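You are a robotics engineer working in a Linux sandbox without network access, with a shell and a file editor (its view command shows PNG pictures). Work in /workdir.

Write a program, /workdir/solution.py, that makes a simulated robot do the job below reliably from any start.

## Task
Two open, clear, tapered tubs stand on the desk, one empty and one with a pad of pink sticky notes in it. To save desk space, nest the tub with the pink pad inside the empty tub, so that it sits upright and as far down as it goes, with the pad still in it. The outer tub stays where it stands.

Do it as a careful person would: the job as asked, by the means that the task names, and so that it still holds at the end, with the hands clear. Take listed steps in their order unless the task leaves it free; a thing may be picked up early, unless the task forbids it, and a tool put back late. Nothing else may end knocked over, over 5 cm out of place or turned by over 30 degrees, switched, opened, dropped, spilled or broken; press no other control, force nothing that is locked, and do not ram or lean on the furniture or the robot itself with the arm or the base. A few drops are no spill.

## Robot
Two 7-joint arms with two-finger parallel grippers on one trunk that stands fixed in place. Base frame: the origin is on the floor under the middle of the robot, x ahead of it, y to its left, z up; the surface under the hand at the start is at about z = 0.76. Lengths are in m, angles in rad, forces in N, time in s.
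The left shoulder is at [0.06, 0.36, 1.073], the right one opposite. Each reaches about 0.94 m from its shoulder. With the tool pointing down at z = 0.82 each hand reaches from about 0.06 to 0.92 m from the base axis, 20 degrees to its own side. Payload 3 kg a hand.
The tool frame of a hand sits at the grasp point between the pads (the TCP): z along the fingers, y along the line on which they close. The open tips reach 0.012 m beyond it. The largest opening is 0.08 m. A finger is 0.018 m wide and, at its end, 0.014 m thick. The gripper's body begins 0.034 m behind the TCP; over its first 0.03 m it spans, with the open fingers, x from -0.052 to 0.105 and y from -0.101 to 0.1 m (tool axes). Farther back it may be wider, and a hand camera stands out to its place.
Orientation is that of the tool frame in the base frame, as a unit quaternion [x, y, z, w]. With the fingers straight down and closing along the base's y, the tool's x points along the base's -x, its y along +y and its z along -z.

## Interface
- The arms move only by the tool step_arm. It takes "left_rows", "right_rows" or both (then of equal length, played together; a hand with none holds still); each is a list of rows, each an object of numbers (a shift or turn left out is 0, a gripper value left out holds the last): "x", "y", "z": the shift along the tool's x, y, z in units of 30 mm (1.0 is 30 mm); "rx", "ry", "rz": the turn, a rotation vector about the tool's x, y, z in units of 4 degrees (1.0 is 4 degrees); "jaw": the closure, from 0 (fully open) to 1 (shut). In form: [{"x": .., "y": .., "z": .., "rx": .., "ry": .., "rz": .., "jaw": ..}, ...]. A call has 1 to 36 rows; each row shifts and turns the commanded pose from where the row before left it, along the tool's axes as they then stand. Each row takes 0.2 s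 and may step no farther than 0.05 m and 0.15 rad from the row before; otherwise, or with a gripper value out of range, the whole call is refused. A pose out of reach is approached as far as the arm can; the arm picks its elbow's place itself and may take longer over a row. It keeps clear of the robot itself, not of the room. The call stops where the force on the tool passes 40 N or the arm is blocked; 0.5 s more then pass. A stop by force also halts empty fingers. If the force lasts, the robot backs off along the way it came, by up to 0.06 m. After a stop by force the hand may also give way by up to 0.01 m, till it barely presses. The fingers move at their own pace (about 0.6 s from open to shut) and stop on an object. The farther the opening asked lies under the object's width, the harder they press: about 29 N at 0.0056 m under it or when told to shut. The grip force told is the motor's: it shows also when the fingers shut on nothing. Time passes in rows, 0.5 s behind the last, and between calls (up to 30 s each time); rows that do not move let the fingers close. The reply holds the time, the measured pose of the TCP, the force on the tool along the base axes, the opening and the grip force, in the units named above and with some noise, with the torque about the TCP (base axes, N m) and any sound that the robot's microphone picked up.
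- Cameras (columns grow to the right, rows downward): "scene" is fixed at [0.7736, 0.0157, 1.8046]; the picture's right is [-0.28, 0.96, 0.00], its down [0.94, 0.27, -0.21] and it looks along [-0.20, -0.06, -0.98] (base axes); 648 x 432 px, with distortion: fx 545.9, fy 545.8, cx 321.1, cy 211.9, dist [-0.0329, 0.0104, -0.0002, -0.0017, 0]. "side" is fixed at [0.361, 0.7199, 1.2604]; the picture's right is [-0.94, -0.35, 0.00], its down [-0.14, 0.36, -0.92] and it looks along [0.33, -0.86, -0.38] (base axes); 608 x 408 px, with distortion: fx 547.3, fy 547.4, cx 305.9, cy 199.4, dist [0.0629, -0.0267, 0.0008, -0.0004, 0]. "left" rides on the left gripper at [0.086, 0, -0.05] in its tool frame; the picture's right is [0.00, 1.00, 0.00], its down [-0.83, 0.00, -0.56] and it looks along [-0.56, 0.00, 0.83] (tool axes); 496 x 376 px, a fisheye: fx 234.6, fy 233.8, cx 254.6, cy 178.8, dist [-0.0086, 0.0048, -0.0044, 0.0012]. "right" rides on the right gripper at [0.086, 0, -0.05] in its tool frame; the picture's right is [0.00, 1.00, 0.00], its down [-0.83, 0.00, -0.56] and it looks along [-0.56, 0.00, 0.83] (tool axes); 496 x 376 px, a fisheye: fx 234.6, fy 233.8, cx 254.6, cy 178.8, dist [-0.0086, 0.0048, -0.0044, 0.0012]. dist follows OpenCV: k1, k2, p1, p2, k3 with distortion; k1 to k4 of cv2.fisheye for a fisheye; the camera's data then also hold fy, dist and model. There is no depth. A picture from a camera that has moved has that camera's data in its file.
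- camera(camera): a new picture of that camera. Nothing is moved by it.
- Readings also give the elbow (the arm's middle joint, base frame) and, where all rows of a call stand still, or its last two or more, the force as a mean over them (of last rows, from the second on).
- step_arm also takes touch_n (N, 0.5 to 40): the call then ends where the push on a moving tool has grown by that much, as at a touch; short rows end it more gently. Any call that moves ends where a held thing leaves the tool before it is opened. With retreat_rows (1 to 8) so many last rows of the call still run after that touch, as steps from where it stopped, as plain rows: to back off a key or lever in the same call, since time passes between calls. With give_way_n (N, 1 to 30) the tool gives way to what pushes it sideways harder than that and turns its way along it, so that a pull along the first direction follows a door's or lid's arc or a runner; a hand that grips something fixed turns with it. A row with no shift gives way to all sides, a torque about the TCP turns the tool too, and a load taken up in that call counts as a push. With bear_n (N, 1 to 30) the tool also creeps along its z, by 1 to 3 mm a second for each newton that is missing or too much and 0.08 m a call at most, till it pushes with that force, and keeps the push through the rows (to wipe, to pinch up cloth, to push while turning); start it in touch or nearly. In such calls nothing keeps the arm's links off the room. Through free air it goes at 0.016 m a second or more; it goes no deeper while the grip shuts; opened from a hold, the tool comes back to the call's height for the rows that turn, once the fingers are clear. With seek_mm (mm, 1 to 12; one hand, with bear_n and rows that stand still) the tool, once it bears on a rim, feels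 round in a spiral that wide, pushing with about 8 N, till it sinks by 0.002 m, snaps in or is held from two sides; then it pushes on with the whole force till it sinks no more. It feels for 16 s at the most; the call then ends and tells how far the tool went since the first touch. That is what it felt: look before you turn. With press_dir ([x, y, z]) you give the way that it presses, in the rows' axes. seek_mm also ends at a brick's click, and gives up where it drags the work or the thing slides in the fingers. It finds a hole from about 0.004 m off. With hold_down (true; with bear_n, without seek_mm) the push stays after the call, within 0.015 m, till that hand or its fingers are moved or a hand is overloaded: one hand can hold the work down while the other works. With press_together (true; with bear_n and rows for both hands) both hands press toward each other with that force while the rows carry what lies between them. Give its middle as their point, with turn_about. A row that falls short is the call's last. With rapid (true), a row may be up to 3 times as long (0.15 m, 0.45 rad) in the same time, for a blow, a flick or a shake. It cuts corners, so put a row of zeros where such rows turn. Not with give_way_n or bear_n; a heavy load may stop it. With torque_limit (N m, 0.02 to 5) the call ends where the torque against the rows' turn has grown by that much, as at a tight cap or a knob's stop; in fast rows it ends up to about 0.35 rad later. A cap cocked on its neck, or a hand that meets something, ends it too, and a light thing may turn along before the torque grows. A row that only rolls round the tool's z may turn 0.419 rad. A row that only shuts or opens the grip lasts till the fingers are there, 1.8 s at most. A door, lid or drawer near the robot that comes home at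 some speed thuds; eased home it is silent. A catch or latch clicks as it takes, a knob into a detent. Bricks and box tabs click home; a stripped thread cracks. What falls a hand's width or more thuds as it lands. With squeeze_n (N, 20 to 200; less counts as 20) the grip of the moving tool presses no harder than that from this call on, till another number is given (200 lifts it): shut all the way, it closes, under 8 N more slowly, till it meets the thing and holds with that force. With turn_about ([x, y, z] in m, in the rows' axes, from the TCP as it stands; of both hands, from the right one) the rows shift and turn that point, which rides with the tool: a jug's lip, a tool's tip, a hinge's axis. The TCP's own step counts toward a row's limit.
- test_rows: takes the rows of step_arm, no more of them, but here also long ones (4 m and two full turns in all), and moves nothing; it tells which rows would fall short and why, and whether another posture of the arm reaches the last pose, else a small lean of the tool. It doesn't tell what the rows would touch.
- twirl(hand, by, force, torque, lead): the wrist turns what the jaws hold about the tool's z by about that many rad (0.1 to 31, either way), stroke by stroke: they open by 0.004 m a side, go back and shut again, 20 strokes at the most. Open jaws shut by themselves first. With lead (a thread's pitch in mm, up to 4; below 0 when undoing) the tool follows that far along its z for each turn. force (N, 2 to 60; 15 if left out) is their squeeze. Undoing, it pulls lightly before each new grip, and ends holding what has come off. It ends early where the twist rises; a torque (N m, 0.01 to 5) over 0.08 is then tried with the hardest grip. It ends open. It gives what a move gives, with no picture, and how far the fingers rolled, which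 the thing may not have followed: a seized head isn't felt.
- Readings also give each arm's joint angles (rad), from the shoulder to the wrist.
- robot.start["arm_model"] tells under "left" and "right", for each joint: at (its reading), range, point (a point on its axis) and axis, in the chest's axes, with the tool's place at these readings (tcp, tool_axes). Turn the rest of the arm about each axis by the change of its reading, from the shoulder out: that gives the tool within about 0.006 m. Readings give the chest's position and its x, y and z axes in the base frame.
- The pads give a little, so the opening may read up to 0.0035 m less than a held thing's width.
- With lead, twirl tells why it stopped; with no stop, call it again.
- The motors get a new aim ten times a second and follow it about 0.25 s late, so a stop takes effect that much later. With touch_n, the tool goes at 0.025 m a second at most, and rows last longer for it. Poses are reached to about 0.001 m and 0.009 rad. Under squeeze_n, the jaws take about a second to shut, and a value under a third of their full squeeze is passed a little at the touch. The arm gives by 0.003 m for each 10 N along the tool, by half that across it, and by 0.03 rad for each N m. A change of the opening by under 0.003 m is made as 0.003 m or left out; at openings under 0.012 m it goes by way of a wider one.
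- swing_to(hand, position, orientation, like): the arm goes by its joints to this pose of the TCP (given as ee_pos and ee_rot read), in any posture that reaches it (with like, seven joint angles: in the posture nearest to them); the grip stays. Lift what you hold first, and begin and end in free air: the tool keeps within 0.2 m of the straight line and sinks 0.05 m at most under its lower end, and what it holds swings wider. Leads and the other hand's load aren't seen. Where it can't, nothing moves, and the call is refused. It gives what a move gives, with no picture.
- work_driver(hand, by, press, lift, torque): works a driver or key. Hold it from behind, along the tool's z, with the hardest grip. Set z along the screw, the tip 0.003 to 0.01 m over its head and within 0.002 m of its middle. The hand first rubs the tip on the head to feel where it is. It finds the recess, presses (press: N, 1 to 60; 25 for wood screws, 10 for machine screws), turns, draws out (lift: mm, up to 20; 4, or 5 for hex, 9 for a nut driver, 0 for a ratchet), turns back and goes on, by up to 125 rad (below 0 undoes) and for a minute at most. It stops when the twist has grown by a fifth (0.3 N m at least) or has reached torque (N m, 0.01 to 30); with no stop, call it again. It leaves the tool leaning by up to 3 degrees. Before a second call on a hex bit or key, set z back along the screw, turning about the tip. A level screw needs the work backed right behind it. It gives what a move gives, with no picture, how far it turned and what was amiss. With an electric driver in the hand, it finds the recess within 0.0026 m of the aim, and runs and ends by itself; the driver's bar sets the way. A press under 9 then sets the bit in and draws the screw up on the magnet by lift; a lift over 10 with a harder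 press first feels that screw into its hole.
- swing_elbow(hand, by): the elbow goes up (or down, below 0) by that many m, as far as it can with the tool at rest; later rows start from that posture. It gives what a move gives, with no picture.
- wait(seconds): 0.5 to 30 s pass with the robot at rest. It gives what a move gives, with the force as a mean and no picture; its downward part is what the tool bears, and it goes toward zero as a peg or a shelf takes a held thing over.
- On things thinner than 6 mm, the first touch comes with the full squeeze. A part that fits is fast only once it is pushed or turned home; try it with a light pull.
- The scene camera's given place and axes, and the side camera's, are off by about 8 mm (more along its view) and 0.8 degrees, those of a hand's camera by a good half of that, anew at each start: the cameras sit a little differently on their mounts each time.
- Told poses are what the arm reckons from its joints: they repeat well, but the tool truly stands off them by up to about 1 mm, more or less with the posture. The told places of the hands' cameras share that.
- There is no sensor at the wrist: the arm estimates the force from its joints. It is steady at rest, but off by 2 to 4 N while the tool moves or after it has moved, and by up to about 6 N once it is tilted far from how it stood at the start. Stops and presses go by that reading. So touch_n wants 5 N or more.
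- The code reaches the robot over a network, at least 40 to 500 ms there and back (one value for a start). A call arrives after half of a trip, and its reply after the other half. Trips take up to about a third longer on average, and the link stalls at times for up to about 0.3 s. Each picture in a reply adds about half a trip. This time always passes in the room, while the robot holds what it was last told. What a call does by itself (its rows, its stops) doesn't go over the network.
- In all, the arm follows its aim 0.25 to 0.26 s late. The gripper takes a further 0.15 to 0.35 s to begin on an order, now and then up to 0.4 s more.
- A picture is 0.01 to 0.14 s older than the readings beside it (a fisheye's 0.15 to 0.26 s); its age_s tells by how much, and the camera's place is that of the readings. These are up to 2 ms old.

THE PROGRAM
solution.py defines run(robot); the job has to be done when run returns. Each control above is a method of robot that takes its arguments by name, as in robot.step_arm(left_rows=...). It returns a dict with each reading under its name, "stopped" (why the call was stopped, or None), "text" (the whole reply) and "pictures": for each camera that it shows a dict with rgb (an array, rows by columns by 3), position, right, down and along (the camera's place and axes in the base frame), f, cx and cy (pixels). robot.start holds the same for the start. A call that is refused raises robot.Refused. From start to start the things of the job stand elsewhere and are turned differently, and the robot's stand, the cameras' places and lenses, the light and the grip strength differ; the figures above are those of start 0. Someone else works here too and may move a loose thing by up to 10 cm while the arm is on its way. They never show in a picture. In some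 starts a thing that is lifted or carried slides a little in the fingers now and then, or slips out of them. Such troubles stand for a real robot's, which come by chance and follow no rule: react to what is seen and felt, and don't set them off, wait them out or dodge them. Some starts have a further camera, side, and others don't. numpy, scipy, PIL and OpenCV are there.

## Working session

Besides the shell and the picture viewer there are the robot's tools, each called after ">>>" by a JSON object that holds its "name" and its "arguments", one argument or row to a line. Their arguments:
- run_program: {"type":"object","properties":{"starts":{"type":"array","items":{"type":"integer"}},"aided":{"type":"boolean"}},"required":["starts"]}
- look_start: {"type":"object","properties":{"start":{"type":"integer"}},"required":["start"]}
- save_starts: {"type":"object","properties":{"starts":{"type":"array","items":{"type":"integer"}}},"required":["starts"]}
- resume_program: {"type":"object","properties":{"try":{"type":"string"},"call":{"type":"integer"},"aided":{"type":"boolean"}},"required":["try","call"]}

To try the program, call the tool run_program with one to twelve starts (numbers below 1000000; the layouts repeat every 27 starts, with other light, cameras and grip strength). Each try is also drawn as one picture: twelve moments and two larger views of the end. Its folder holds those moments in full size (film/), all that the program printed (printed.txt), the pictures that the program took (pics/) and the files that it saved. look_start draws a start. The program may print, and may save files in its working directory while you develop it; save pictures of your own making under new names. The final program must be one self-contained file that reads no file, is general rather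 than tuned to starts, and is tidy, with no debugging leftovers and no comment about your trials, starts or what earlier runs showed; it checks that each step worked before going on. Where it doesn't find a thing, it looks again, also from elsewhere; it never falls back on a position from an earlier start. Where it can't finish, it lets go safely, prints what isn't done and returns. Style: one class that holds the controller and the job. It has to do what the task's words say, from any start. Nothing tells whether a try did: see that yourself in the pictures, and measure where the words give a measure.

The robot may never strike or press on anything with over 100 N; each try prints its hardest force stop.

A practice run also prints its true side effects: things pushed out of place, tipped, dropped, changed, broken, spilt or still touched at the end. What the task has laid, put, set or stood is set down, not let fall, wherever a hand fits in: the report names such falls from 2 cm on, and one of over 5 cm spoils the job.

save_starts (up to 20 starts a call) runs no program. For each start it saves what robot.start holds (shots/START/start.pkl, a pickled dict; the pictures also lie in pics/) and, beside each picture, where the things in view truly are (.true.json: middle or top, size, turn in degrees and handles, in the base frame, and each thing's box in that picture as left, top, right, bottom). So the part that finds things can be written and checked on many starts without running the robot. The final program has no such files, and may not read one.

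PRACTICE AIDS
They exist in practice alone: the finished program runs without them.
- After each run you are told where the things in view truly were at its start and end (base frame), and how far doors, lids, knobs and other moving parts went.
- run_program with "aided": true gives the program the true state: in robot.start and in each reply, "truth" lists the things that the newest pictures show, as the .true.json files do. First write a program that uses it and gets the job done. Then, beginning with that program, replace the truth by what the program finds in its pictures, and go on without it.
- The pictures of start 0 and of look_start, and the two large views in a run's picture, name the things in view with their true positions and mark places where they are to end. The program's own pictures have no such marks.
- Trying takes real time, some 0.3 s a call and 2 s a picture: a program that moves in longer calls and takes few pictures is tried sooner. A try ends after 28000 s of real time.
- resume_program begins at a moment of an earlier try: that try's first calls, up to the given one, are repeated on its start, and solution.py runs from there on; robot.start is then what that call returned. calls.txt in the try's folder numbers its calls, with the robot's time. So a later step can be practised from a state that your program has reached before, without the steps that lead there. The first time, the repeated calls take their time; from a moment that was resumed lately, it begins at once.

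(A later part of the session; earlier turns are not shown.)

View /workdir/v/c1.png

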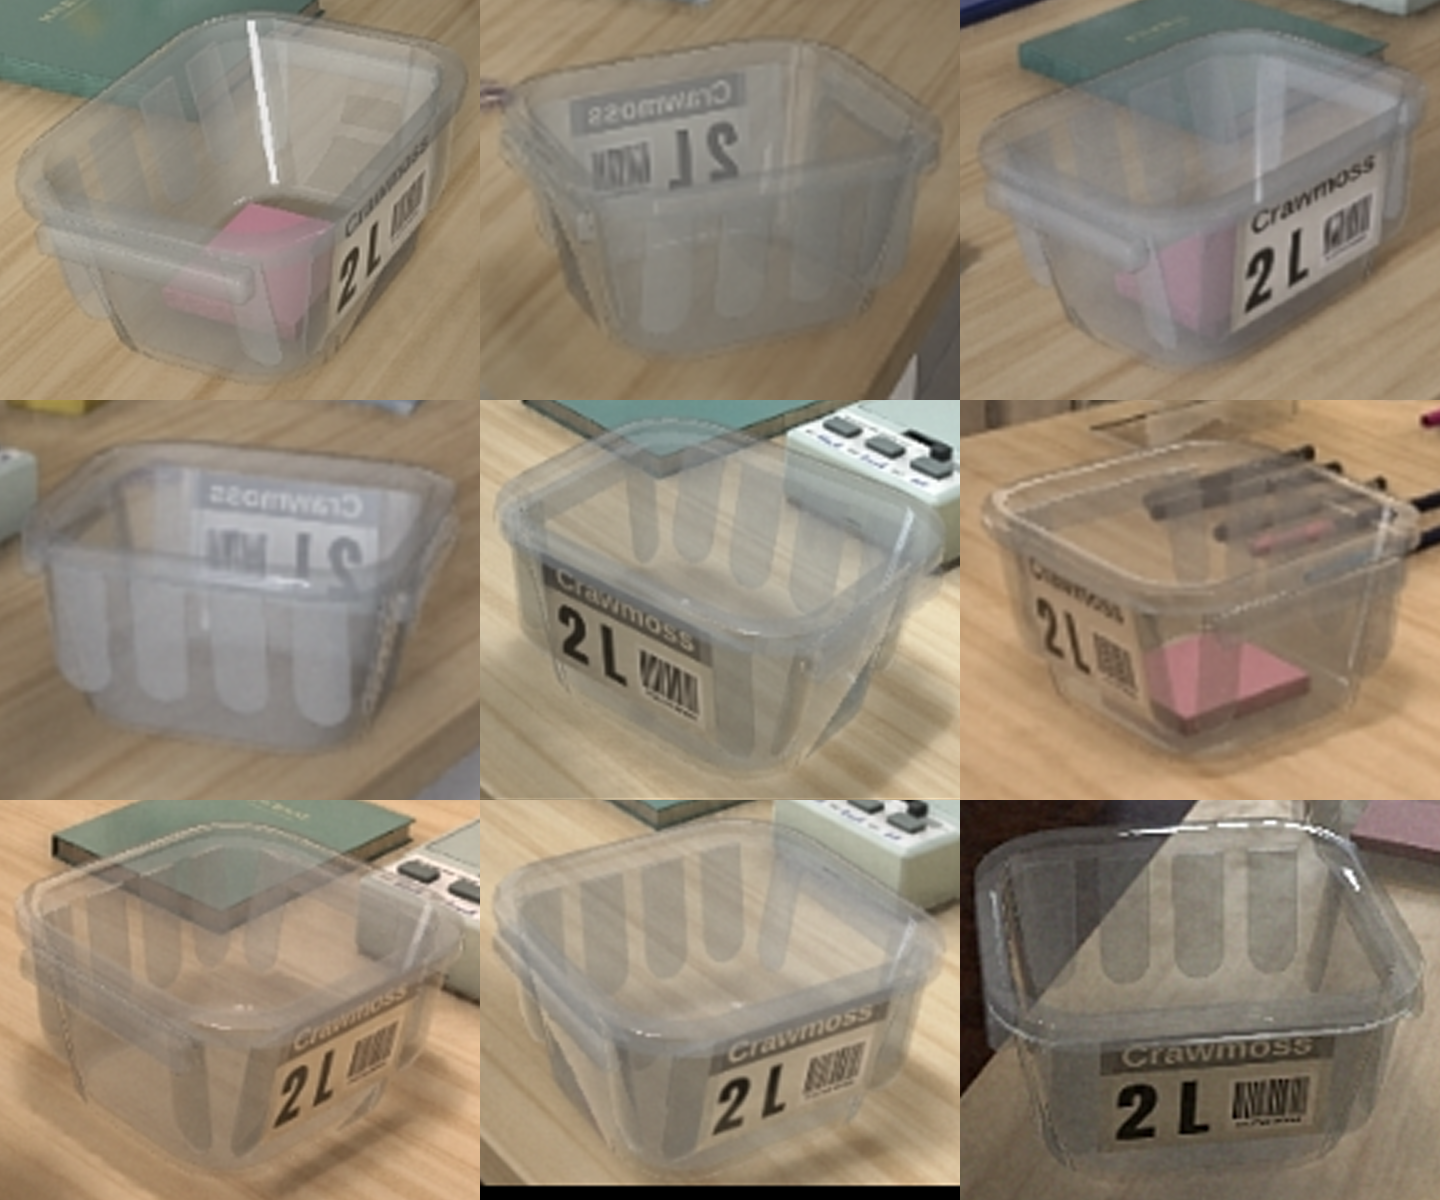

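```bash
cd /workdir; cat > explib.py <<'E'
import numpy as np, pickle
from scipy.spatial.transform import Rotation as Rot
def down(yaw, lean=0.0, pitch=0.0):
    """tool pointing down; yaw 0: tool y = +y. lean about tool x, pitch about tool y"""
    return Rot.from_euler('z',yaw)*Rot.from_quat([0,1,0,0])*Rot.from_euler('x',lean)*Rot.from_euler('y',pitch)
class B:
    def __init__(s,robot):
        s.r=robot; s.last=robot.start; s.log=[]
    def pose(s,h):
        return np.array(s.last[h+'_ee_pos']),Rot.from_quat(s.last[h+'_ee_rot'])
    def rows(s,p0,R0,p1,R1,step=0.04,turn=0.12,n=None):
        dr=(R0.inv()*R1).as_rotvec()
        n=n or max(1,int(np.ceil(max(np.linalg.norm(p1-p0)/step,np.linalg.norm(dr)/turn))))
        out=[]
        for i in range(n):
            R=R0*Rot.from_rotvec(dr*i/n)
            d=R.inv().apply((p1-p0)/n)/0.03; r=np.degrees(dr/n)/4
            out.append(dict(x=d[0],y=d[1],z=d[2],rx=r[0],ry=r[1],rz=r[2]))
        return [{k:float(v) for k,v in o.items()} for o in out]
    def move(s,h,p,R=None,step=0.04,jaw=None,**kw):
        p0,R0=s.pose(h); R=R0 if R is None else R
        rows=s.rows(p0,R0,np.array(p,float),R,step)
        if jaw is not None: rows[0]['jaw']=jaw
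        for i in range(0,len(rows),36):
            s.last=s.r.step_arm(**{h+'_rows':rows[i:i+36]},**kw)
            if s.last['stopped']: print('stopped',s.last['stopped']); break
        s.show(h,'move'); return s.last
    def jaw(s,h,j,**kw):
        s.last=s.r.step_arm(**{h+'_rows':[{'jaw':j},{},{},{}]},**kw); s.show(h,'jaw'); return s.last
    def show(s,h,tag):
        l=s.last; print(tag,h,l['t'],l[h+'_ee_pos'],l[h+'_ee_rot'],'F',l[h+'_ft_force'],'w',l[h+'_grip_width'],l[h+'_grasp_force'])
    def pic(s,c,tag=''):
        r=s.r.camera(camera=c); p=dict(r['pictures'][c]); p['tag']=tag; p['cam']=c; p['truth']=r.get('truth')
        p['read']={k:v for k,v in s.last.items() if k not in('pictures','truth','arm_model')}
        s.log.append(p); return r
    def save(s,n='log.pkl'): pickle.dump(s.log,open(n,'wb'))
    def tubs(s,r):
        return [t for t in r['truth'] if t['name']=='storage box'] if isinstance(r['truth'],list) else r['truth']
E
cat > e1.py <<'E'
def run(robot):
    b=B(robot)
    print(robot.start.keys()); print(robot.start['truth'])
    c=np.array([0.65,0.2,0.862])
    r=b.move('left',[0.65,0.2,1.05],down(0)); print(r.keys(), list(r['pictures'].keys()) if 'pictures' in r else None); print(r['text'])
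    r=b.pic('left'); print(r.keys()); print(r['text'])
    b.move('left',[0.70,0.2,1.0],down(0,0,0.3)); b.pic('left')
    b.move('left',[0.65,0.2,0.93],down(0)); b.pic('left')
    b.move('left',[0.65,0.11,0.92],down(0)); b.pic('left')
    b.move('left',[0.57,0.2,0.92],down(np.pi/2)); b.pic('left')
    b.move('left',[0.57,0.2,0.86],down(np.pi/2)); b.pic('left')
    print(robot.test_rows(left_rows=[{'y':-20.0}]))
    b.move('left',[0.57,0.2,0.95],down(np.pi/2))
    b.move('right',[0.60,0.0,0.95],down(np.pi/2,0,0)); b.pic('right')
    b.move('right',[0.62,0.03,0.85],down(np.pi/2,0,-0.5)); b.pic('right')
    b.save()
E
cat explib.py e1.py > solution.py
```

```text
(no output)
```

>>> {"name": "run_program", "arguments": {
  "starts": [9],
  "aided": true
}}

```text
start 9: the program ran to its end; ended at 17 s after 18 calls; force stops 0; side effects: none; picture: runs/003_start9/film.png
truly, at the start (base frame, m): storage box middle [0.65, 0.2, 0.811], turned -90.0 degrees; storage box middle [0.616, -0.293, 0.811], turned -6.0 degrees; sticky notes middle [0.65, 0.2, 0.769], turned -90.0 degrees; brush pen cap middle [0.804, 0.276, 0.766], turned 93.0 degrees; brush pen cap middle [0.809, 0.333, 0.766], turned 87.0 degrees; fineliner cap middle [0.803, 0.371, 0.766], turned 92.0 degrees; felt label key middle [0.846, -0.213, 0.813], slid to -0.0 (shut 0.0, open 0.003); brush label key middle [0.846, -0.18, 0.813], slid to -0.0 (shut 0.0, open 0.003); black label key middle [0.846, -0.147, 0.813], slid to -0.0 (shut 0.0, open 0.003); label printer power switch middle [0.864, -0.206, 0.815], slid to 0.0 (shut 0.0, open 0.014); drawing pen cap middle [0.794, 0.425, 0.766], turned 85.0 degrees; fineliner cap middle [0.846, 0.526, 0.898], turned 96.0 degrees
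truly, at the end (base frame, m): storage box middle [0.65, 0.2, 0.811], turned -90.0 degrees; storage box middle [0.616, -0.293, 0.811], turned -6.0 degrees; sticky notes middle [0.65, 0.2, 0.769], turned -90.0 degrees; journal cover middle [0.88, 0.015, 0.776], turned to -0.0 degrees (shut 0.0, open 184.0); bullet journal middle [0.88, 0.015, 0.767], turned -90.0 degrees; black label key middle [0.846, -0.147, 0.813], slid to -0.0 (shut 0.0, open 0.003); brush pen cap middle [0.804, 0.276, 0.766], turned 93.0 degrees; brush label key middle [0.846, -0.18, 0.813], slid to -0.0 (shut 0.0, open 0.003); brush pen cap middle [0.809, 0.333, 0.766], turned 87.0 degrees; felt label key middle [0.846, -0.213, 0.813], slid to -0.0 (shut 0.0, open 0.003); label printer power switch middle [0.864, -0.206, 0.815], slid to 0.0 (shut 0.0, open 0.014); fineliner cap middle [0.803, 0.371, 0.766], turned 92.0 degrees; label printer middle [0.895, -0.18, 0.785], turned -90.0 degrees; drawing pen cap middle [0.794, 0.425, 0.766], turned 85.0 degrees; label printer lid middle [0.926, -0.18, 0.808], turned to -0.0 degrees (shut 0.0, open 105.0); brush pen middle [0.88, 0.28, 0.766], turned 93.0 degrees
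truly, parts that move: felt label key slides from 0 (shut) to 3 (open) mm: -0 at the start, -0 to -0 on the way, -0 at the end; brush label key slides from 0 (shut) to 3 (open) mm: -0 at the start, -0 to -0 on the way, -0 at the end; black label key slides from 0 (shut) to 3 (open) mm: -0 at the start, -0 to -0 on the way, -0 at the end; label printer power switch slides from 0 (shut) to 14 (open) mm: 0 at the start, 0 to 0 on the way, 0 at the end; journal cover turns from 0 (shut) to 184 (open) degrees: -0 at the start, -0 to -0 on the way, -0 at the end; label printer lid turns from 0 (shut) to 105 (open) degrees: -0 at the start, -0 to -0 on the way, -0 at the end
0.171, 0.102], 'yaw': -6.0, 'tilt': 0, 'foot_top_z': [0.76, 0.862]}, {'name': 'sticky notes', 'centre': [0.65, 0.2, 0.769], 'size': [0.076, 0.076, 0.01], 'yaw': -90.0, 'tilt': 0, 'foot_top_z': [0.764, 0.774]}, {'name': 'brush pen cap', 'centre': [0.804, 0.276, 0.766], 'size': [0.01, 0.012, 0.058], 'yaw': 93.0, 'tilt': 90, 'foot_top_z': [0.76, 0.772]}, {'name': 'brush pen cap', 'centre': [0.809, 0.333, 0.766], 'size': [0.01, 0.012, 0.058], 'yaw': 87.0, 'tilt': 90, 'foot_top_z': [0.76, 0.772]}, {'name': 'fineliner cap', 'centre': [0.803, 0.371, 0.766], 'size': [0.01, 0.012, 0.044], 'yaw': 92.0, 'tilt': 90, 'foot_top_z': [0.759, 0.773]}, {'name': 'drawing pen cap', 'centre': [0.794, 0.425, 0.766], 'size': [0.011, 0.013, 0.044], 'yaw': 85.0, 'tilt': 90, 'foot_top_z': [0.759, 0.774]}, {'name': 'brush pen', 'centre': [0.88, 0.28, 0.766], 'size': [0.011, 0.011, 0.17], 'yaw': 93.0, 'tilt': 90, 'foot_top_z': [0.76, 0.771]}, {'name': 'drawing pen cap', 'centre': [0.802, 0.446, 0.766], 'size': [0.011, 0.013, 0.044], 'yaw': 94.0, 'tilt': 90, 'foot_top_z': [0.759, 0.774]}, {'name': 'fineliner', 'centre': [0.857, 0.373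, 0.765], 'size': [0.01, 0.01, 0.119], 'yaw': 92.0, 'tilt': 90, 'foot_top_z': [0.759, 0.771]}, {'name': 'brush pen', 'centre': [0.885, 0.329, 0.766], 'size': [0.011, 0.011, 0.17], 'yaw': 87.0, 'tilt': 90, 'foot_top_z': [0.76, 0.771]}, {'name': 'journal cover', 'centre': [0.88, 0.015, 0.776], 'handles': [[0.88, -0.058, 0.776]], 'moves': 'turns', 'axis': [-1.0, 0.0, 0.0], 'pivot': [0.88, 0.089, 0.776], 'now': -0.0, 'shut_open': [0.0, 184.0]}, {'name': 'bullet journal', 'centre': [0.88, 0.015, 0.767], 'size': [0.148, 0.21, 0.015], 'yaw': -90.0, 'tilt': 0, 'foot_top_z': [0.76, 0.775]}, {'name': 'drawing pen', 'centre': [0.85, 0.42, 0.766], 'size': [0.011, 0.011, 0.124], 'yaw': 85.0, 'tilt': 90, 'foot_top_z': [0.759, 0.772]}, {'name': 'drawing pen', 'centre': [0.858, 0.451, 0.766], 'size': [0.011, 0.011, 0.124], 'yaw': 94.0, 'tilt': 90, 'foot_top_z': [0.759, 0.773]}, {'name': 'felt label key', 'centre': [0.846, -0.213, 0.813], 'handles': [[0.846, -0.213, 0.816]], 'moves': 'slides', 'axis': [0.0, 0.0, -1.0], 'now': -0.0, 'shut_open': [0.0, 0.003]}], 'pictures': {}}
move left 11.7 [0.5698, 0.2003, 0.9496] [0.707, -0.707, -0.001, 0.0] F [-0.1, -0.6, 0.5] w 0.08 0.0
move right 15.1 [0.5998, 0.0013, 0.9509] [0.708, -0.706, 0.001, 0.0] F [-1.1, -0.1, -0.6] w 0.08 0.1
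move right 17.1 [0.6199, 0.0288, 0.8488] [-0.684, 0.686, 0.175, 0.175] F [1.3, 0.9, -1.9] w 0.08 0.0
```

```bash
cd /workdir; ls runs/003_start9 runs/003_start9/pics; cut -c1-420 runs/003_start9/printed.txt | head -70; cat runs/003_start9/calls.txt | cut -c1-200 | head -8
```

```text
runs/003_start9:
calls.txt
film
film.png
log.pkl
pics
printed.txt
solution.py

runs/003_start9/pics:
000_left.json
000_left.png
000_right.json
000_right.png
000_scene.json
000_scene.png
000_side.json
000_side.png
002_left.json
002_left.png
004_left.json
004_left.png
006_left.json
006_left.png
009_left.json
009_left.png
011_left.json
011_left.png
013_left.json
013_left.png
018_right.json
018_right.png
021_right.json
021_right.png
dict_keys(['stopped', 'text', 't', 'left_ee_pos', 'left_ee_rot', 'left_ft_force', 'left_moment', 'left_grip_width', 'left_grasp_force', 'left_joint angles', 'left_elbow', 'right_ee_pos', 'right_ee_rot', 'right_ft_force', 'right_moment', 'right_grip_width', 'right_grasp_force', 'right_joint angles', 'right_elbow', 'chest position', 'chest axes', 'truth', 'pictures', 'arm_model'])
[{'name': 'storage box', 'centre': [0.65, 0.2, 0.811], 'size': [0.191, 0.171, 0.102], 'yaw': -90.0, 'tilt': 0, 'foot_top_z': [0.76, 0.862]}, {'name': 'storage box', 'centre': [0.616, -0.293, 0.811], 'size': [0.191, 0.171, 0.102], 'yaw': -6.0, 'tilt': 0, 'foot_top_z': [0.76, 0.862]}, {'name': 'sticky notes', 'centre': [0.65, 0.2, 0.769], 'size': [0.076, 0.076, 0.01], 'yaw': -90.0, 'tilt': 0, 'foot_top_z': [0.764, 0.77
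move left 1.0 [0.6494, 0.2005, 1.05] [0.0, 1.0, 0.0, -0.001] F [-0.1, -1.2, 0.2] w 0.08 0.1
dict_keys(['stopped', 'text', 't', 'left_ee_pos', 'left_ee_rot', 'left_ft_force', 'left_moment', 'left_grip_width', 'left_grasp_force', 'left_joint angles', 'left_elbow', 'right_ee_pos', 'right_ee_rot', 'right_ft_force', 'right_moment', 'right_grip_width', 'right_grasp_force', 'right_joint angles', 'right_elbow', "left joints allow a turn about the tool's z of", 'chest position', 'chest axes', 'truth', 'pictures']) [
t: 1.0
left_ee_pos: [0.6494, 0.2005, 1.05]
left_ee_rot: [0.0, 1.0, 0.0, -0.001]
left_ft_force: [-0.1, -1.2, 0.2]
left_moment: [0.05, 0.03, -0.2]
left_grip_width: 0.08
left_grasp_force: 0.1
left_joint angles: [0.183, 0.208, 0.087, 1.854, -0.021, 1.082, 0.279]
left_elbow: [0.2019, 0.3259, 1.3651]
right_ee_pos: [0.5323, -0.2341, 1.0957]
right_ee_rot: [-0.001, 1.0, 0.0, 0.001]
right_ft_force: [0.1, 0.4, 0.3]
right_moment: [-0.09, 0.0, -0.01]
right_grip_width: 0.08
right_grasp_force: 0.0
right_joint angles: [0.141, -0.195, 0.113, 2.225, 0.023, 1.11, 0.239]
right_elbow: [0.0781, -0.3479, 1.3991]
left joints allow a turn about the tool's z of: [4.014, -1.745]
chest position: [-0.0004, 0.0001, 1.0729]
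chest axes: [[1.0, 0.0, 0.0003], [0.0, 1.0, 0.0], [-0.0003, 0.0, 1.0]]
dict_keys(['stopped', 'text', 'taken', 'truth', 'pictures'])
taken
move left 2.6 [0.7006, 0.2, 0.9993] [0.001, 0.989, -0.002, -0.15] F [-0.4, -1.8, -0.6] w 0.08 0.0
move left 4.0 [0.6495, 0.1993, 0.9312] [-0.002, 1.0, 0.0, 0.001] F [-0.7, -0.5, -1.5] w 0.08 0.0
move left 5.4 [0.65, 0.1113, 0.9192] [-0.002, 1.0, 0.002, 0.0] F [-1.6, 0.9, -0.1] w 0.08 0.1
move left 9.0 [0.5711, 0.1998, 0.9196] [-0.705, 0.709, -0.001, 0.001] F [0.1, -0.6, 0.1] w 0.08 0.0
move left 10.2 [0.5699, 0.2004, 0.8602] [0.707, -0.707, -0.001, 0.0] F [0.9, -1.1, 0.3] w 0.08 0.0
{'stopped': None, 'text': 'left hand would fall short: row 1 (row 1: the arm is stretched; short by 0.319 m and 0.0 rad; no clear posture reaches the last pose from here)', 'left hand would fall short': 'row 1 (row 1: the arm is stretched; short by 0.319 m and 0.0 rad; no clear posture reaches the last pose from here)', 'truth': [{'name': 'storage box', 'centre': [0.65, 0.2, 0.811], 'size': [0.191, 0.171, 0.102], 'ya
move left 11.7 [0.5698, 0.2003, 0.9496] [0.707, -0.707, -0.001, 0.0] F [-0.1, -0.6, 0.5] w 0.08 0.0
move right 15.1 [0.5998, 0.0013, 0.9509] [0.708, -0.706, 0.001, 0.0] F [-1.1, -0.1, -0.6] w 0.08 0.1
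move right 17.1 [0.6199, 0.0288, 0.8488] [-0.684, 0.686, 0.175, 0.175] F [1.3, 0.9, -1.9] w 0.08 0.0
1 1.0 s step_arm
2 1.2 s camera
3 2.6 s step_arm
4 2.7 s camera
5 4.0 s step_arm
6 4.1 s camera
7 5.4 s step_arm
8 5.5 s camera
```

```bash
cd /workdir; cat > tile.py <<'E'
import cv2, sys, numpy as np, glob
def tile(ims,n,out=None):
    h=max(i.shape[0] for i in ims); w=max(i.shape[1] for i in ims)
    ims=[cv2.copyMakeBorder(i,0,h-i.shape[0],0,w-i.shape[1],cv2.BORDER_CONSTANT) for i in ims]
    while len(ims)%n: ims.append(ims[0]*0)
    m=np.vstack([np.hstack(ims[i:i+n]) for i in range(0,len(ims),n)])
    if out: cv2.imwrite(out,m)
    return m
if __name__=='__main__':
    sc=float(sys.argv[3])
    tile([cv2.resize(cv2.imread(f),None,fx=sc,fy=sc,interpolation=cv2.INTER_CUBIC if sc>1 else cv2.INTER_AREA) for f in sys.argv[4:]],int(sys.argv[2]),sys.argv[1])
E
P=runs/003_start9/pics; python3 tile.py v/t.png 3 1.25 $P/002_left.png $P/004_left.png $P/006_left.png $P/009_left.png $P/011_left.png $P/013_left.png $P/018_right.png $P/021_right.png
```

```text
(no output)
```

View /workdir/v/t.png

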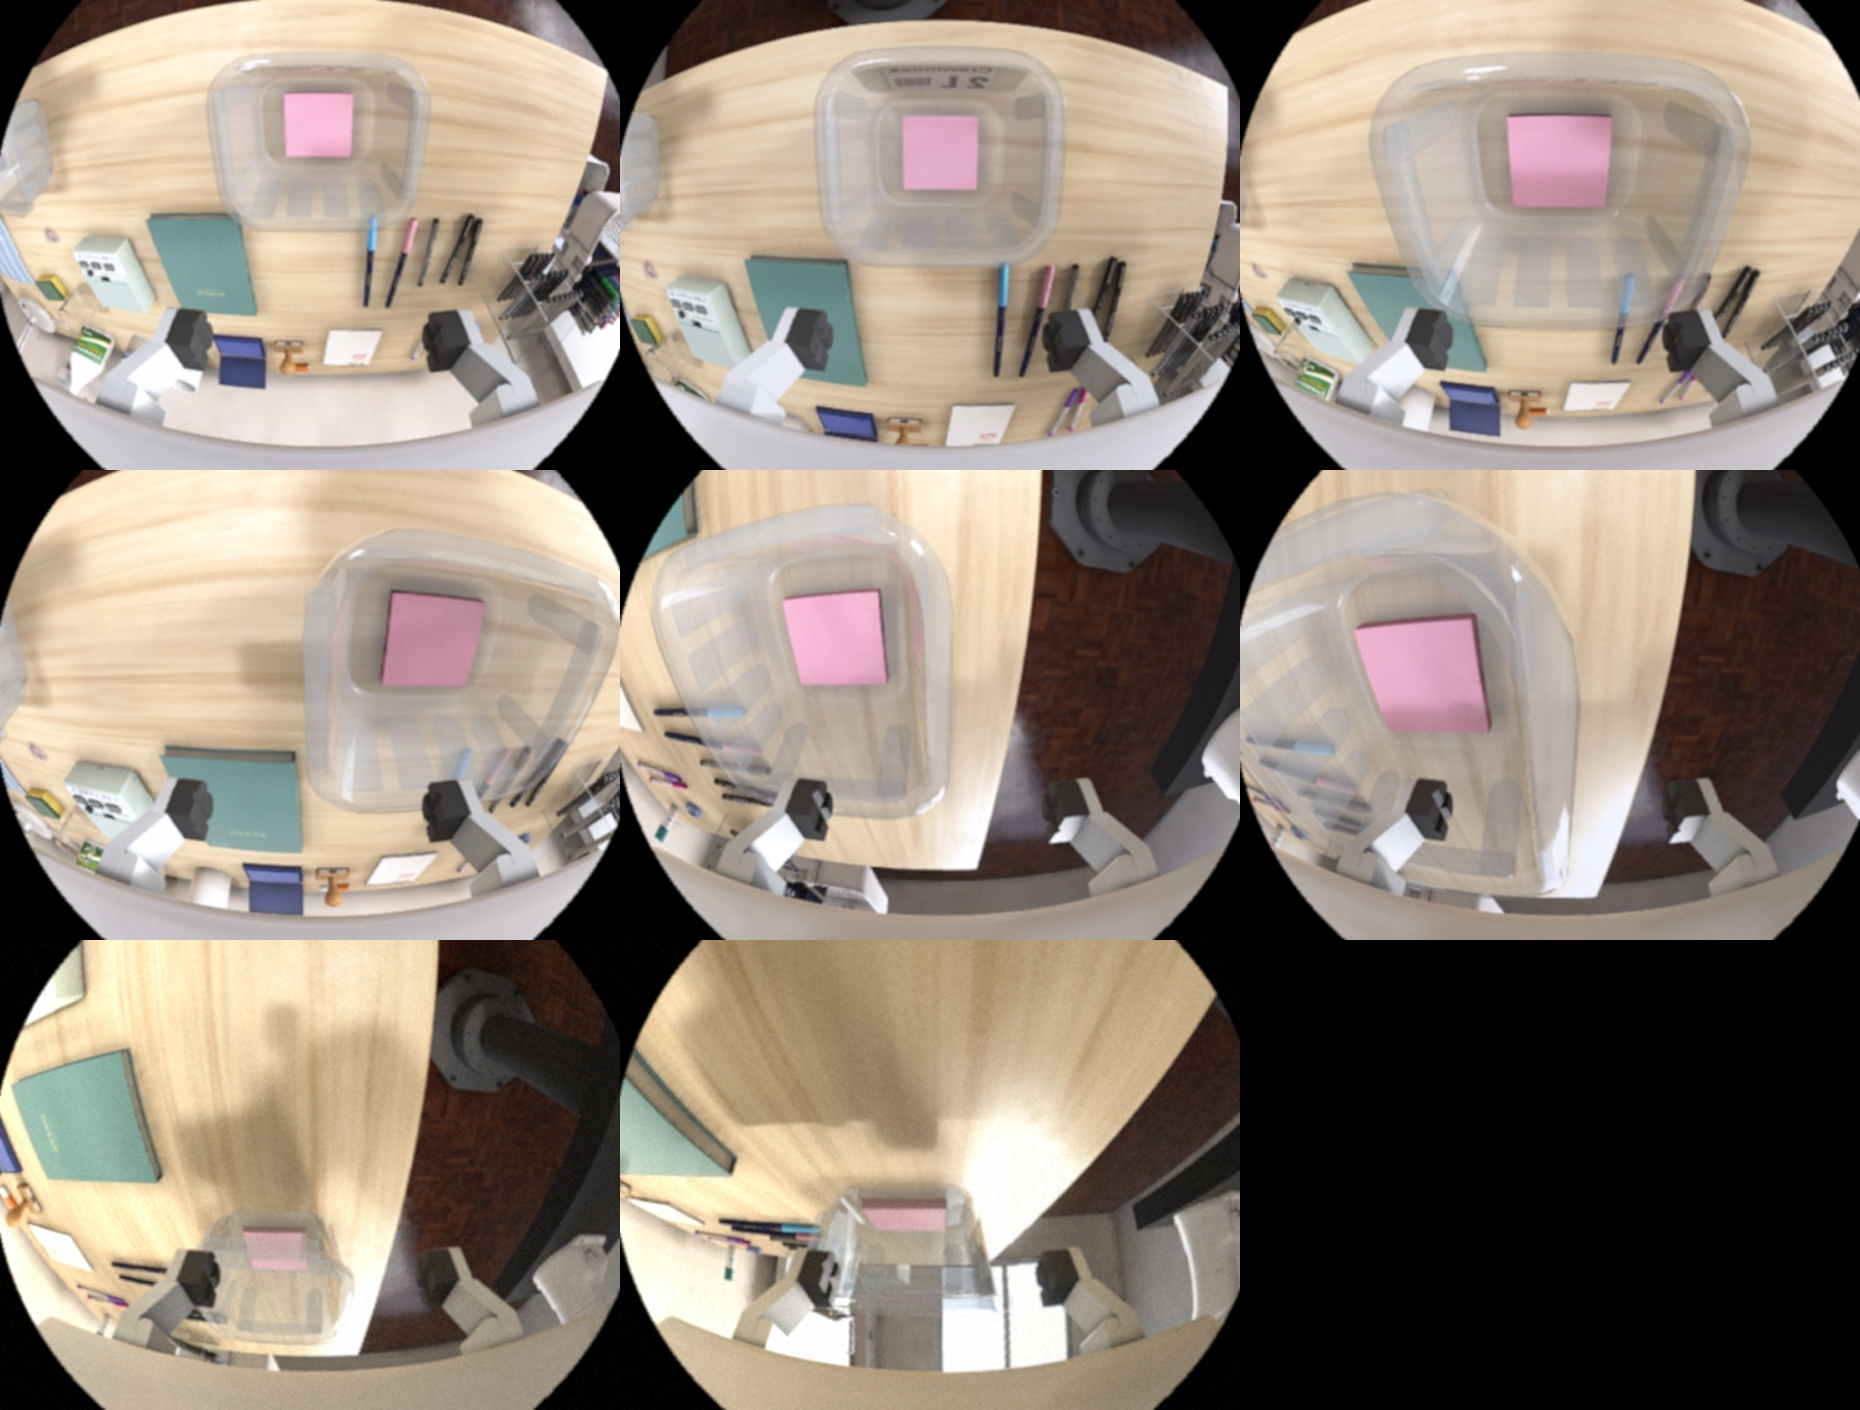

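```bash
cd /workdir; cat > vis0.py <<'E'
import numpy as np, cv2, pickle
def project(cam,P):
    d=np.asarray(P,float)-cam['position']
    x,y,z=d@cam['right'],d@cam['down'],d@cam['along']
    k=cam['dist']
    if cam['model']=='fisheye':
        r=np.hypot(x,y)+1e-12; t=np.arctan2(r,z); t2=t*t
        s=t*(1+t2*(k[0]+t2*(k[1]+t2*(k[2]+t2*k[3]))))/r
        u,v=x*s,y*s; ok=t<1.05
    else:
        ok=z>0.05; z=np.maximum(z,0.05); x,y=x/z,y/z; r2=x*x+y*y
        s=1+r2*(k[0]+r2*(k[1]+r2*k[4]))
        u=x*s+2*k[2]*x*y+k[3]*(r2+2*x*x); v=y*s+k[2]*(r2+2*y*y)+2*k[3]*x*y; ok&=r2<1
    u=u*cam['f']+cam['cx']; v=v*cam['fy']+cam['cy']
    h,w=cam['rgb'].shape[:2]
    return u,v,ok&(u>=0)&(v>=0)&(u<w-1)&(v<h-1)
def ortho(cam,img,c,yaw,half,res,z):
    a=np.arange(-half,half+1e-9,res); X,Y=np.meshgrid(a,a)
    cs,sn=np.cos(yaw),np.sin(yaw)
    P=np.stack([c[0]+cs*X-sn*Y,c[1]+sn*X+cs*Y,np.full_like(X,z)],-1)
    u,v,ok=project(cam,P)
    o=cv2.remap(img,u.astype(np.float32),v.astype(np.float32),cv2.INTER_CUBIC)
    return o,ok
def load(s):
    d=pickle.load(open(f'/workdir/shots/{s}/start.pkl','rb'))
    return d.get('pictures',d)
E
python3 - <<'E'
from vis0 import *; from tile import tile
L=pickle.load(open('runs/003_start9/log.pkl','rb'))
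ims=[]
for i in (1,2,3,4):
    o,ok=ortho(L[i],L[i]['rgb'][:,:,::-1].copy(),(0.65,0.2),-np.pi/2,0.12,0.0004,0.858)
    o=np.clip((o.astype(float)-110)*2.0,0,255).astype(np.uint8)
    for k in range(-12,13):
        p=300+k*25; cv2.line(o,(p,0),(p,8),(0,0,255)); cv2.line(o,(0,p),(8,p),(0,0,255))
    cv2.rectangle(o,(int(300-238.75),int(300-213.75)),(int(300+238.75),int(300+213.75)),(0,255,0))
    ims.append(o)
tile(ims,2,'v/t.png')
E
cat > e2.py <<'E'
def run(robot):
    b=B(robot)
    # long side (label side), tool vertical
    b.move('left',[0.572,0.2,0.95],down(np.pi/2))
    for z in (0.871,0.867,0.863,0.858,0.852,0.846,0.84,0.834):
        b.move('left',[0.572,0.2,z],down(np.pi/2),jaw=0.5)
        b.jaw('left',1.0,squeeze_n=20); b.pic('left')
        print('   ',[(t['centre'],t['yaw'],t['tilt']) for t in b.last['truth'] if t['name']=='storage box'])
        b.jaw('left',0.5)
    b.move('left',[0.572,0.2,0.95],down(np.pi/2))
    b.move('left',[0.65,0.287,0.95],down(0))
    for z in (0.871,0.867,0.863,0.858,0.852,0.846,0.84,0.834):
        b.move('left',[0.65,0.287,z],down(0),jaw=0.5)
        b.jaw('left',1.0); b.pic('left')
        print('   ',[(t['centre'],t['yaw'],t['tilt']) for t in b.last['truth'] if t['name']=='storage box'])
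        b.jaw('left',0.5)
    b.move('left',[0.65,0.287,0.95],down(0))
    b.save()
E
cat explib.py e2.py > solution.py
```

```text
(no output)
```

View /workdir/v/t.png

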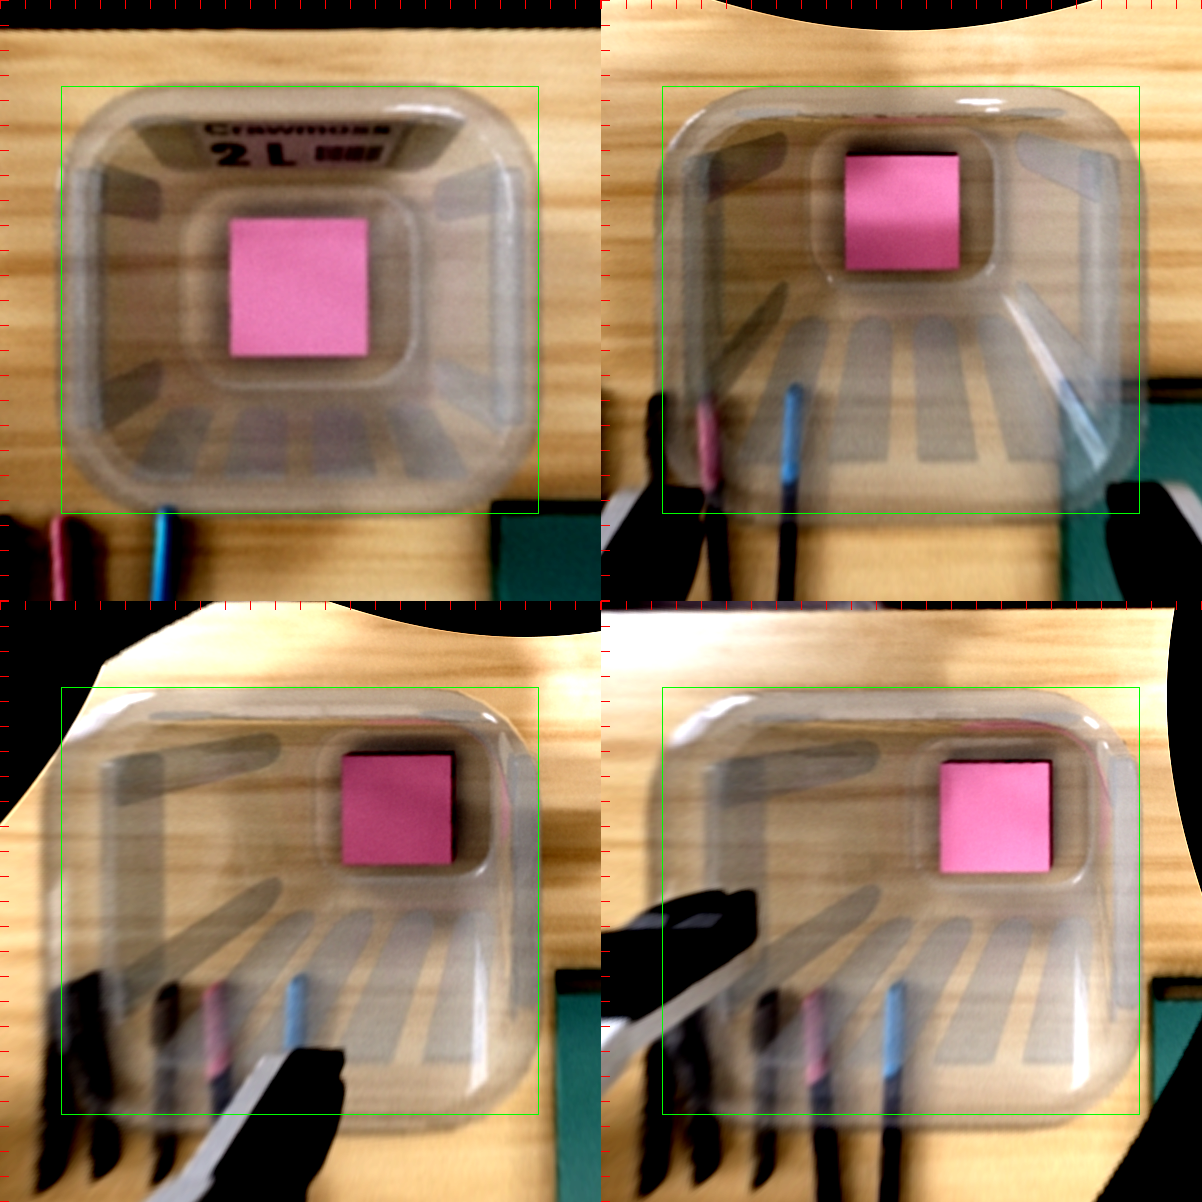

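>>> {"name": "run_program", "arguments": {
  "starts": [6],
  "aided": true
}}

```text
start 6: the program ran to its end; ended at 111 s after 68 calls; force stops 0; side effects: none; picture: runs/004_start6/film.png
truly, at the start (base frame, m): storage box middle [0.7, 0.2, 0.811], turned -90.0 degrees; storage box middle [0.626, -0.106, 0.811], turned -6.0 degrees; sticky notes middle [0.7, 0.2, 0.769], turned -90.0 degrees
truly, at the end (base frame, m): storage box middle [0.661, 0.19, 0.811], turned -118.0 degrees; storage box middle [0.626, -0.106, 0.811], turned -6.0 degrees; sticky notes middle [0.66, 0.19, 0.769], turned -118.0 degrees; brush pen cap middle [0.854, 0.276, 0.766], turned 93.0 degrees; brush pen cap middle [0.859, 0.333, 0.766], turned 87.0 degrees; fineliner cap middle [0.853, 0.371, 0.766], turned 92.0 degrees; drawing pen cap middle [0.844, 0.425, 0.766], turned 85.0 degrees; drawing pen cap middle [0.852, 0.446, 0.766], turned 94.0 degrees; fineliner middle [0.907, 0.373, 0.765], turned 92.0 degrees; fineliner cap middle [0.896, 0.526, 0.898], turned 96.0 degrees; drawing pen middle [0.9, 0.42, 0.766], turned 85.0 degrees; brush pen middle [0.93, 0.28, 0.766], turned 93.0 degrees; lettering pen cap middle [0.891, 0.527, 0.854], turned 95.0 degrees; fineliner cap middle [0.894, 0.538, 0.898], turned 93.0 degrees; brush pen middle [0.935, 0.329, 0.766], turned 87.0 degrees; fineliner cap middle [0.894, 0.55, 0.898], turned 88.0 degrees
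truly, parts that move: journal cover turns from 0 (shut) to 184 (open) degrees: -0 at the start, -0 to -0 on the way, -0 at the end
.9, 1.0, 1.0] w 0.0132 18.1
    [([0.671, 0.19, 0.811], -112.0, 0), ([0.626, -0.106, 0.811], -6.0, 0)]
jaw left 74.4 [0.65, 0.2868, 0.8669] [-0.001, 1.0, 0.0, 0.001] F [1.1, 0.3, 1.0] w 0.0401 0.1
move left 75.4 [0.6498, 0.2869, 0.862] [-0.001, 1.0, 0.0, 0.001] F [0.0, -1.2, 0.3] w 0.0401 0.2
jaw left 78.5 [0.6499, 0.287, 0.8622] [-0.001, 1.0, -0.001, 0.001] F [0.0, 0.0, 0.5] w 0.0143 17.7
    [([0.67, 0.19, 0.811], -113.0, 0), ([0.626, -0.106, 0.811], -6.0, 0)]
jaw left 80.7 [0.6499, 0.287, 0.8622] [-0.001, 1.0, -0.001, 0.001] F [0.0, -0.9, 0.4] w 0.0403 0.0
move left 81.6 [0.6501, 0.287, 0.8583] [0.003, 1.0, -0.001, 0.001] F [1.0, 0.0, 0.3] w 0.0403 0.0
jaw left 84.3 [0.6502, 0.2872, 0.8584] [0.003, 1.0, -0.003, 0.001] F [0.5, 0.2, -0.2] w 0.0149 17.7
    [([0.67, 0.191, 0.811], -113.0, 0), ([0.626, -0.106, 0.811], -6.0, 0)]
jaw left 86.5 [0.6505, 0.287, 0.8584] [0.003, 1.0, -0.001, 0.0] F [1.5, 0.8, 0.1] w 0.0399 0.0
move left 87.5 [0.6492, 0.2876, 0.8522] [-0.002, 1.0, -0.001, 0.0] F [-0.1, 0.8, 0.4] w 0.0399 0.0
jaw left 90.2 [0.6496, 0.2878, 0.8519] [-0.003, 1.0, 0.0, 0.0] F [0.7, 1.4, -1.2] w 0.0216 17.2
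    [([0.665, 0.189, 0.811], -116.0, 0), ([0.626, -0.106, 0.811], -6.0, 0)]
jaw left 92.2 [0.6496, 0.2878, 0.8519] [-0.003, 1.0, 0.0, 0.0] F [0.7, 0.8, -1.3] w 0.0397 0.0
move left 93.1 [0.6493, 0.2864, 0.8462] [0.002, 1.0, 0.0, 0.0] F [1.1, -1.1, 0.9] w 0.0397 0.1
jaw left 96.0 [0.6495, 0.2865, 0.8462] [0.0, 1.0, -0.001, 0.0] F [0.9, -0.4, 1.2] w 0.0231 16.9
    [([0.664, 0.188, 0.811], -117.0, 0), ([0.626, -0.106, 0.811], -6.0, 0)]
jaw left 98.2 [0.6495, 0.2864, 0.8462] [0.0, 1.0, 0.003, 0.002] F [0.4, -1.4, 0.5] w 0.0399 0.0
move left 99.1 [0.6503, 0.2872, 0.84] [0.0, 1.0, -0.001, 0.001] F [0.6, 0.8, 0.2] w 0.0399 0.1
jaw left 101.7 [0.6504, 0.2872, 0.8399] [0.0, 1.0, 0.0, -0.003] F [2.7, 1.5, 0.5] w 0.0244 17.0
    [([0.664, 0.189, 0.811], -117.0, 0), ([0.626, -0.106, 0.811], -6.0, 0)]
jaw left 103.9 [0.6506, 0.2871, 0.84] [0.002, 1.0, -0.001, -0.004] F [1.5, 1.1, 1.0] w 0.0403 0.0
move left 104.8 [0.6494, 0.2874, 0.834] [0.002, 1.0, -0.003, 0.001] F [0.1, -0.6, -0.2] w 0.0403 0.1
jaw left 107.5 [0.6496, 0.287, 0.8343] [0.0, 1.0, -0.003, 0.002] F [1.0, -1.2, -0.3] w 0.0254 16.5
    [([0.661, 0.19, 0.811], -118.0, 0), ([0.626, -0.106, 0.811], -6.0, 0)]
jaw left 109.7 [0.6496, 0.2869, 0.8344] [0.0, 1.0, 0.001, 0.003] F [1.8, 1.2, 0.7] w 0.0403 0.1
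move left 111.1 [0.6498, 0.2879, 0.9491] [0.0, 1.0, -0.002, -0.001] F [2.3, -1.1, -1.1] w 0.0403 0.2
```

```bash
cd /workdir; sed -i '1a import builtins\n_f=open("log.txt","w")\ndef print(*a): builtins.print(*a,file=_f,flush=True)' explib.py; cat explib.py e2.py > solution.py
```

```text
(no output)
```

>>> {"name": "run_program", "arguments": {
  "starts": [9],
  "aided": true
}}

```text
start 9: the program ran to its end; ended at 105 s after 68 calls; force stops 0; side effects: none; picture: runs/005_start9/film.png
truly, at the start (base frame, m): storage box middle [0.65, 0.2, 0.811], turned -90.0 degrees; storage box middle [0.616, -0.293, 0.811], turned -6.0 degrees; sticky notes middle [0.65, 0.2, 0.769], turned -90.0 degrees; brush pen cap middle [0.804, 0.276, 0.766], turned 93.0 degrees; brush pen cap middle [0.809, 0.333, 0.766], turned 87.0 degrees; fineliner cap middle [0.803, 0.371, 0.766], turned 92.0 degrees; felt label key middle [0.846, -0.213, 0.813], slid to -0.0 (shut 0.0, open 0.003); brush label key middle [0.846, -0.18, 0.813], slid to -0.0 (shut 0.0, open 0.003); black label key middle [0.846, -0.147, 0.813], slid to -0.0 (shut 0.0, open 0.003); label printer power switch middle [0.864, -0.206, 0.815], slid to 0.0 (shut 0.0, open 0.014); drawing pen cap middle [0.794, 0.425, 0.766], turned 85.0 degrees; fineliner cap middle [0.846, 0.526, 0.898], turned 96.0 degrees
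truly, at the end (base frame, m): storage box middle [0.64, 0.201, 0.811], turned -90.0 degrees; storage box middle [0.616, -0.293, 0.811], turned -6.0 degrees; sticky notes middle [0.642, 0.199, 0.769], turned -90.0 degrees; brush pen cap middle [0.804, 0.276, 0.766], turned 93.0 degrees; brush pen cap middle [0.809, 0.333, 0.766], turned 87.0 degrees; fineliner cap middle [0.803, 0.371, 0.766], turned 92.0 degrees; drawing pen cap middle [0.794, 0.425, 0.766], turned 85.0 degrees; drawing pen cap middle [0.802, 0.446, 0.766], turned 94.0 degrees; fineliner middle [0.857, 0.373, 0.765], turned 92.0 degrees; brush pen middle [0.88, 0.28, 0.766], turned 93.0 degrees; drawing pen middle [0.85, 0.42, 0.766], turned 85.0 degrees; fineliner cap middle [0.846, 0.526, 0.898], turned 96.0 degrees; brush pen middle [0.885, 0.329, 0.766], turned 87.0 degrees; lettering pen cap middle [0.841, 0.527, 0.854], turned 95.0 degrees; drawing pen middle [0.858, 0.451, 0.766], turned 94.0 degrees; lettering pen cap middle [0.842, 0.542, 0.853], turned 98.0 degrees
truly, parts that move: felt label key slides from 0 (shut) to 3 (open) mm: -0 at the start, -0 to -0 on the way, -0 at the end; brush label key slides from 0 (shut) to 3 (open) mm: -0 at the start, -0 to -0 on the way, -0 at the end; black label key slides from 0 (shut) to 3 (open) mm: -0 at the start, -0 to -0 on the way, -0 at the end; label printer power switch slides from 0 (shut) to 14 (open) mm: 0 at the start, 0 to 0 on the way, 0 at the end; journal cover turns from 0 (shut) to 184 (open) degrees: -0 at the start, -0 to -0 on the way, -0 at the end
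```

```bash
cd /workdir; grep -B1 '^  ' runs/005_start9/log.txt | grep -v '^--' | paste - - | sed -E 's/jaw left [0-9.]+ //; s/, \(\[0.616.*//; s/\] \[[-0-9., ]+\] F/] F/'; python3 - <<'E'
import pickle; from tile import tile
L=pickle.load(open('runs/005_start9/log.pkl','rb'))
import cv2
tile([cv2.resize(L[i]['rgb'][100:376,100:400,::-1],None,fx=1.6,fy=1.6,interpolation=cv2.INTER_CUBIC) for i in (1,3,5,7,11,15)],3,'v/t.png')
E
```

```text
[0.5719, 0.1998, 0.8706] F [-0.3, -1.4, 0.1] w 0.0131 19.1	    [([0.65, 0.2, 0.811], -90.0, 0)
[0.5731, 0.2002, 0.8676] F [-2.4, -1.5, -1.0] w 0.0137 19.0	    [([0.651, 0.2, 0.811], -90.0, 0)
[0.5717, 0.2, 0.8628] F [-1.2, 0.1, 0.5] w 0.0144 16.8	    [([0.649, 0.2, 0.811], -90.0, 0)
[0.5718, 0.1999, 0.8578] F [0.2, 0.3, -0.4] w 0.0154 16.3	    [([0.649, 0.2, 0.811], -90.0, 0)
[0.5719, 0.2001, 0.8524] F [-1.0, 0.1, 1.0] w 0.016 20.9	    [([0.649, 0.2, 0.811], -90.0, 0)
[0.5715, 0.1997, 0.8462] F [0.1, -2.3, -0.7] w 0.0169 16.8	    [([0.648, 0.2, 0.811], -90.0, 0)
[0.5726, 0.2004, 0.8413] F [1.3, -0.8, 1.9] w 0.0078 20.0	    [([0.644, 0.2, 0.811], -90.0, 0)
[0.5728, 0.1995, 0.8369] F [-2.3, 1.1, 5.2] w 0.0055 22.3	    [([0.642, 0.199, 0.812], -90.0, 1)
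[0.65, 0.2872, 0.8708] F [-1.5, -1.1, 0.6] w 0.0131 19.6	    [([0.64, 0.198, 0.811], -90.0, 0)
[0.6503, 0.287, 0.8678] F [-3.4, -0.4, 2.7] w 0.0137 18.1	    [([0.64, 0.198, 0.811], -90.0, 0)
[0.6499, 0.2873, 0.8625] F [-0.5, -0.2, 1.1] w 0.0146 17.3	    [([0.64, 0.199, 0.811], -90.0, 0)
[0.6498, 0.2868, 0.8582] F [-0.8, -0.5, -1.7] w 0.0154 17.1	    [([0.64, 0.199, 0.811], -90.0, 0)
[0.65, 0.2869, 0.8523] F [-0.7, -0.4, 1.7] w 0.0161 17.1	    [([0.64, 0.199, 0.811], -90.0, 0)
[0.65, 0.2871, 0.8456] F [-0.6, 1.0, 1.3] w 0.0173 16.8	    [([0.64, 0.2, 0.811], -90.0, 0)
[0.6504, 0.2869, 0.8403] F [-0.8, -0.3, 1.9] w 0.0181 17.3	    [([0.64, 0.2, 0.811], -90.0, 0)
[0.6494, 0.287, 0.8343] F [-0.9, 0.0, 1.6] w 0.019 17.3	    [([0.64, 0.201, 0.811], -90.0, 0)
```

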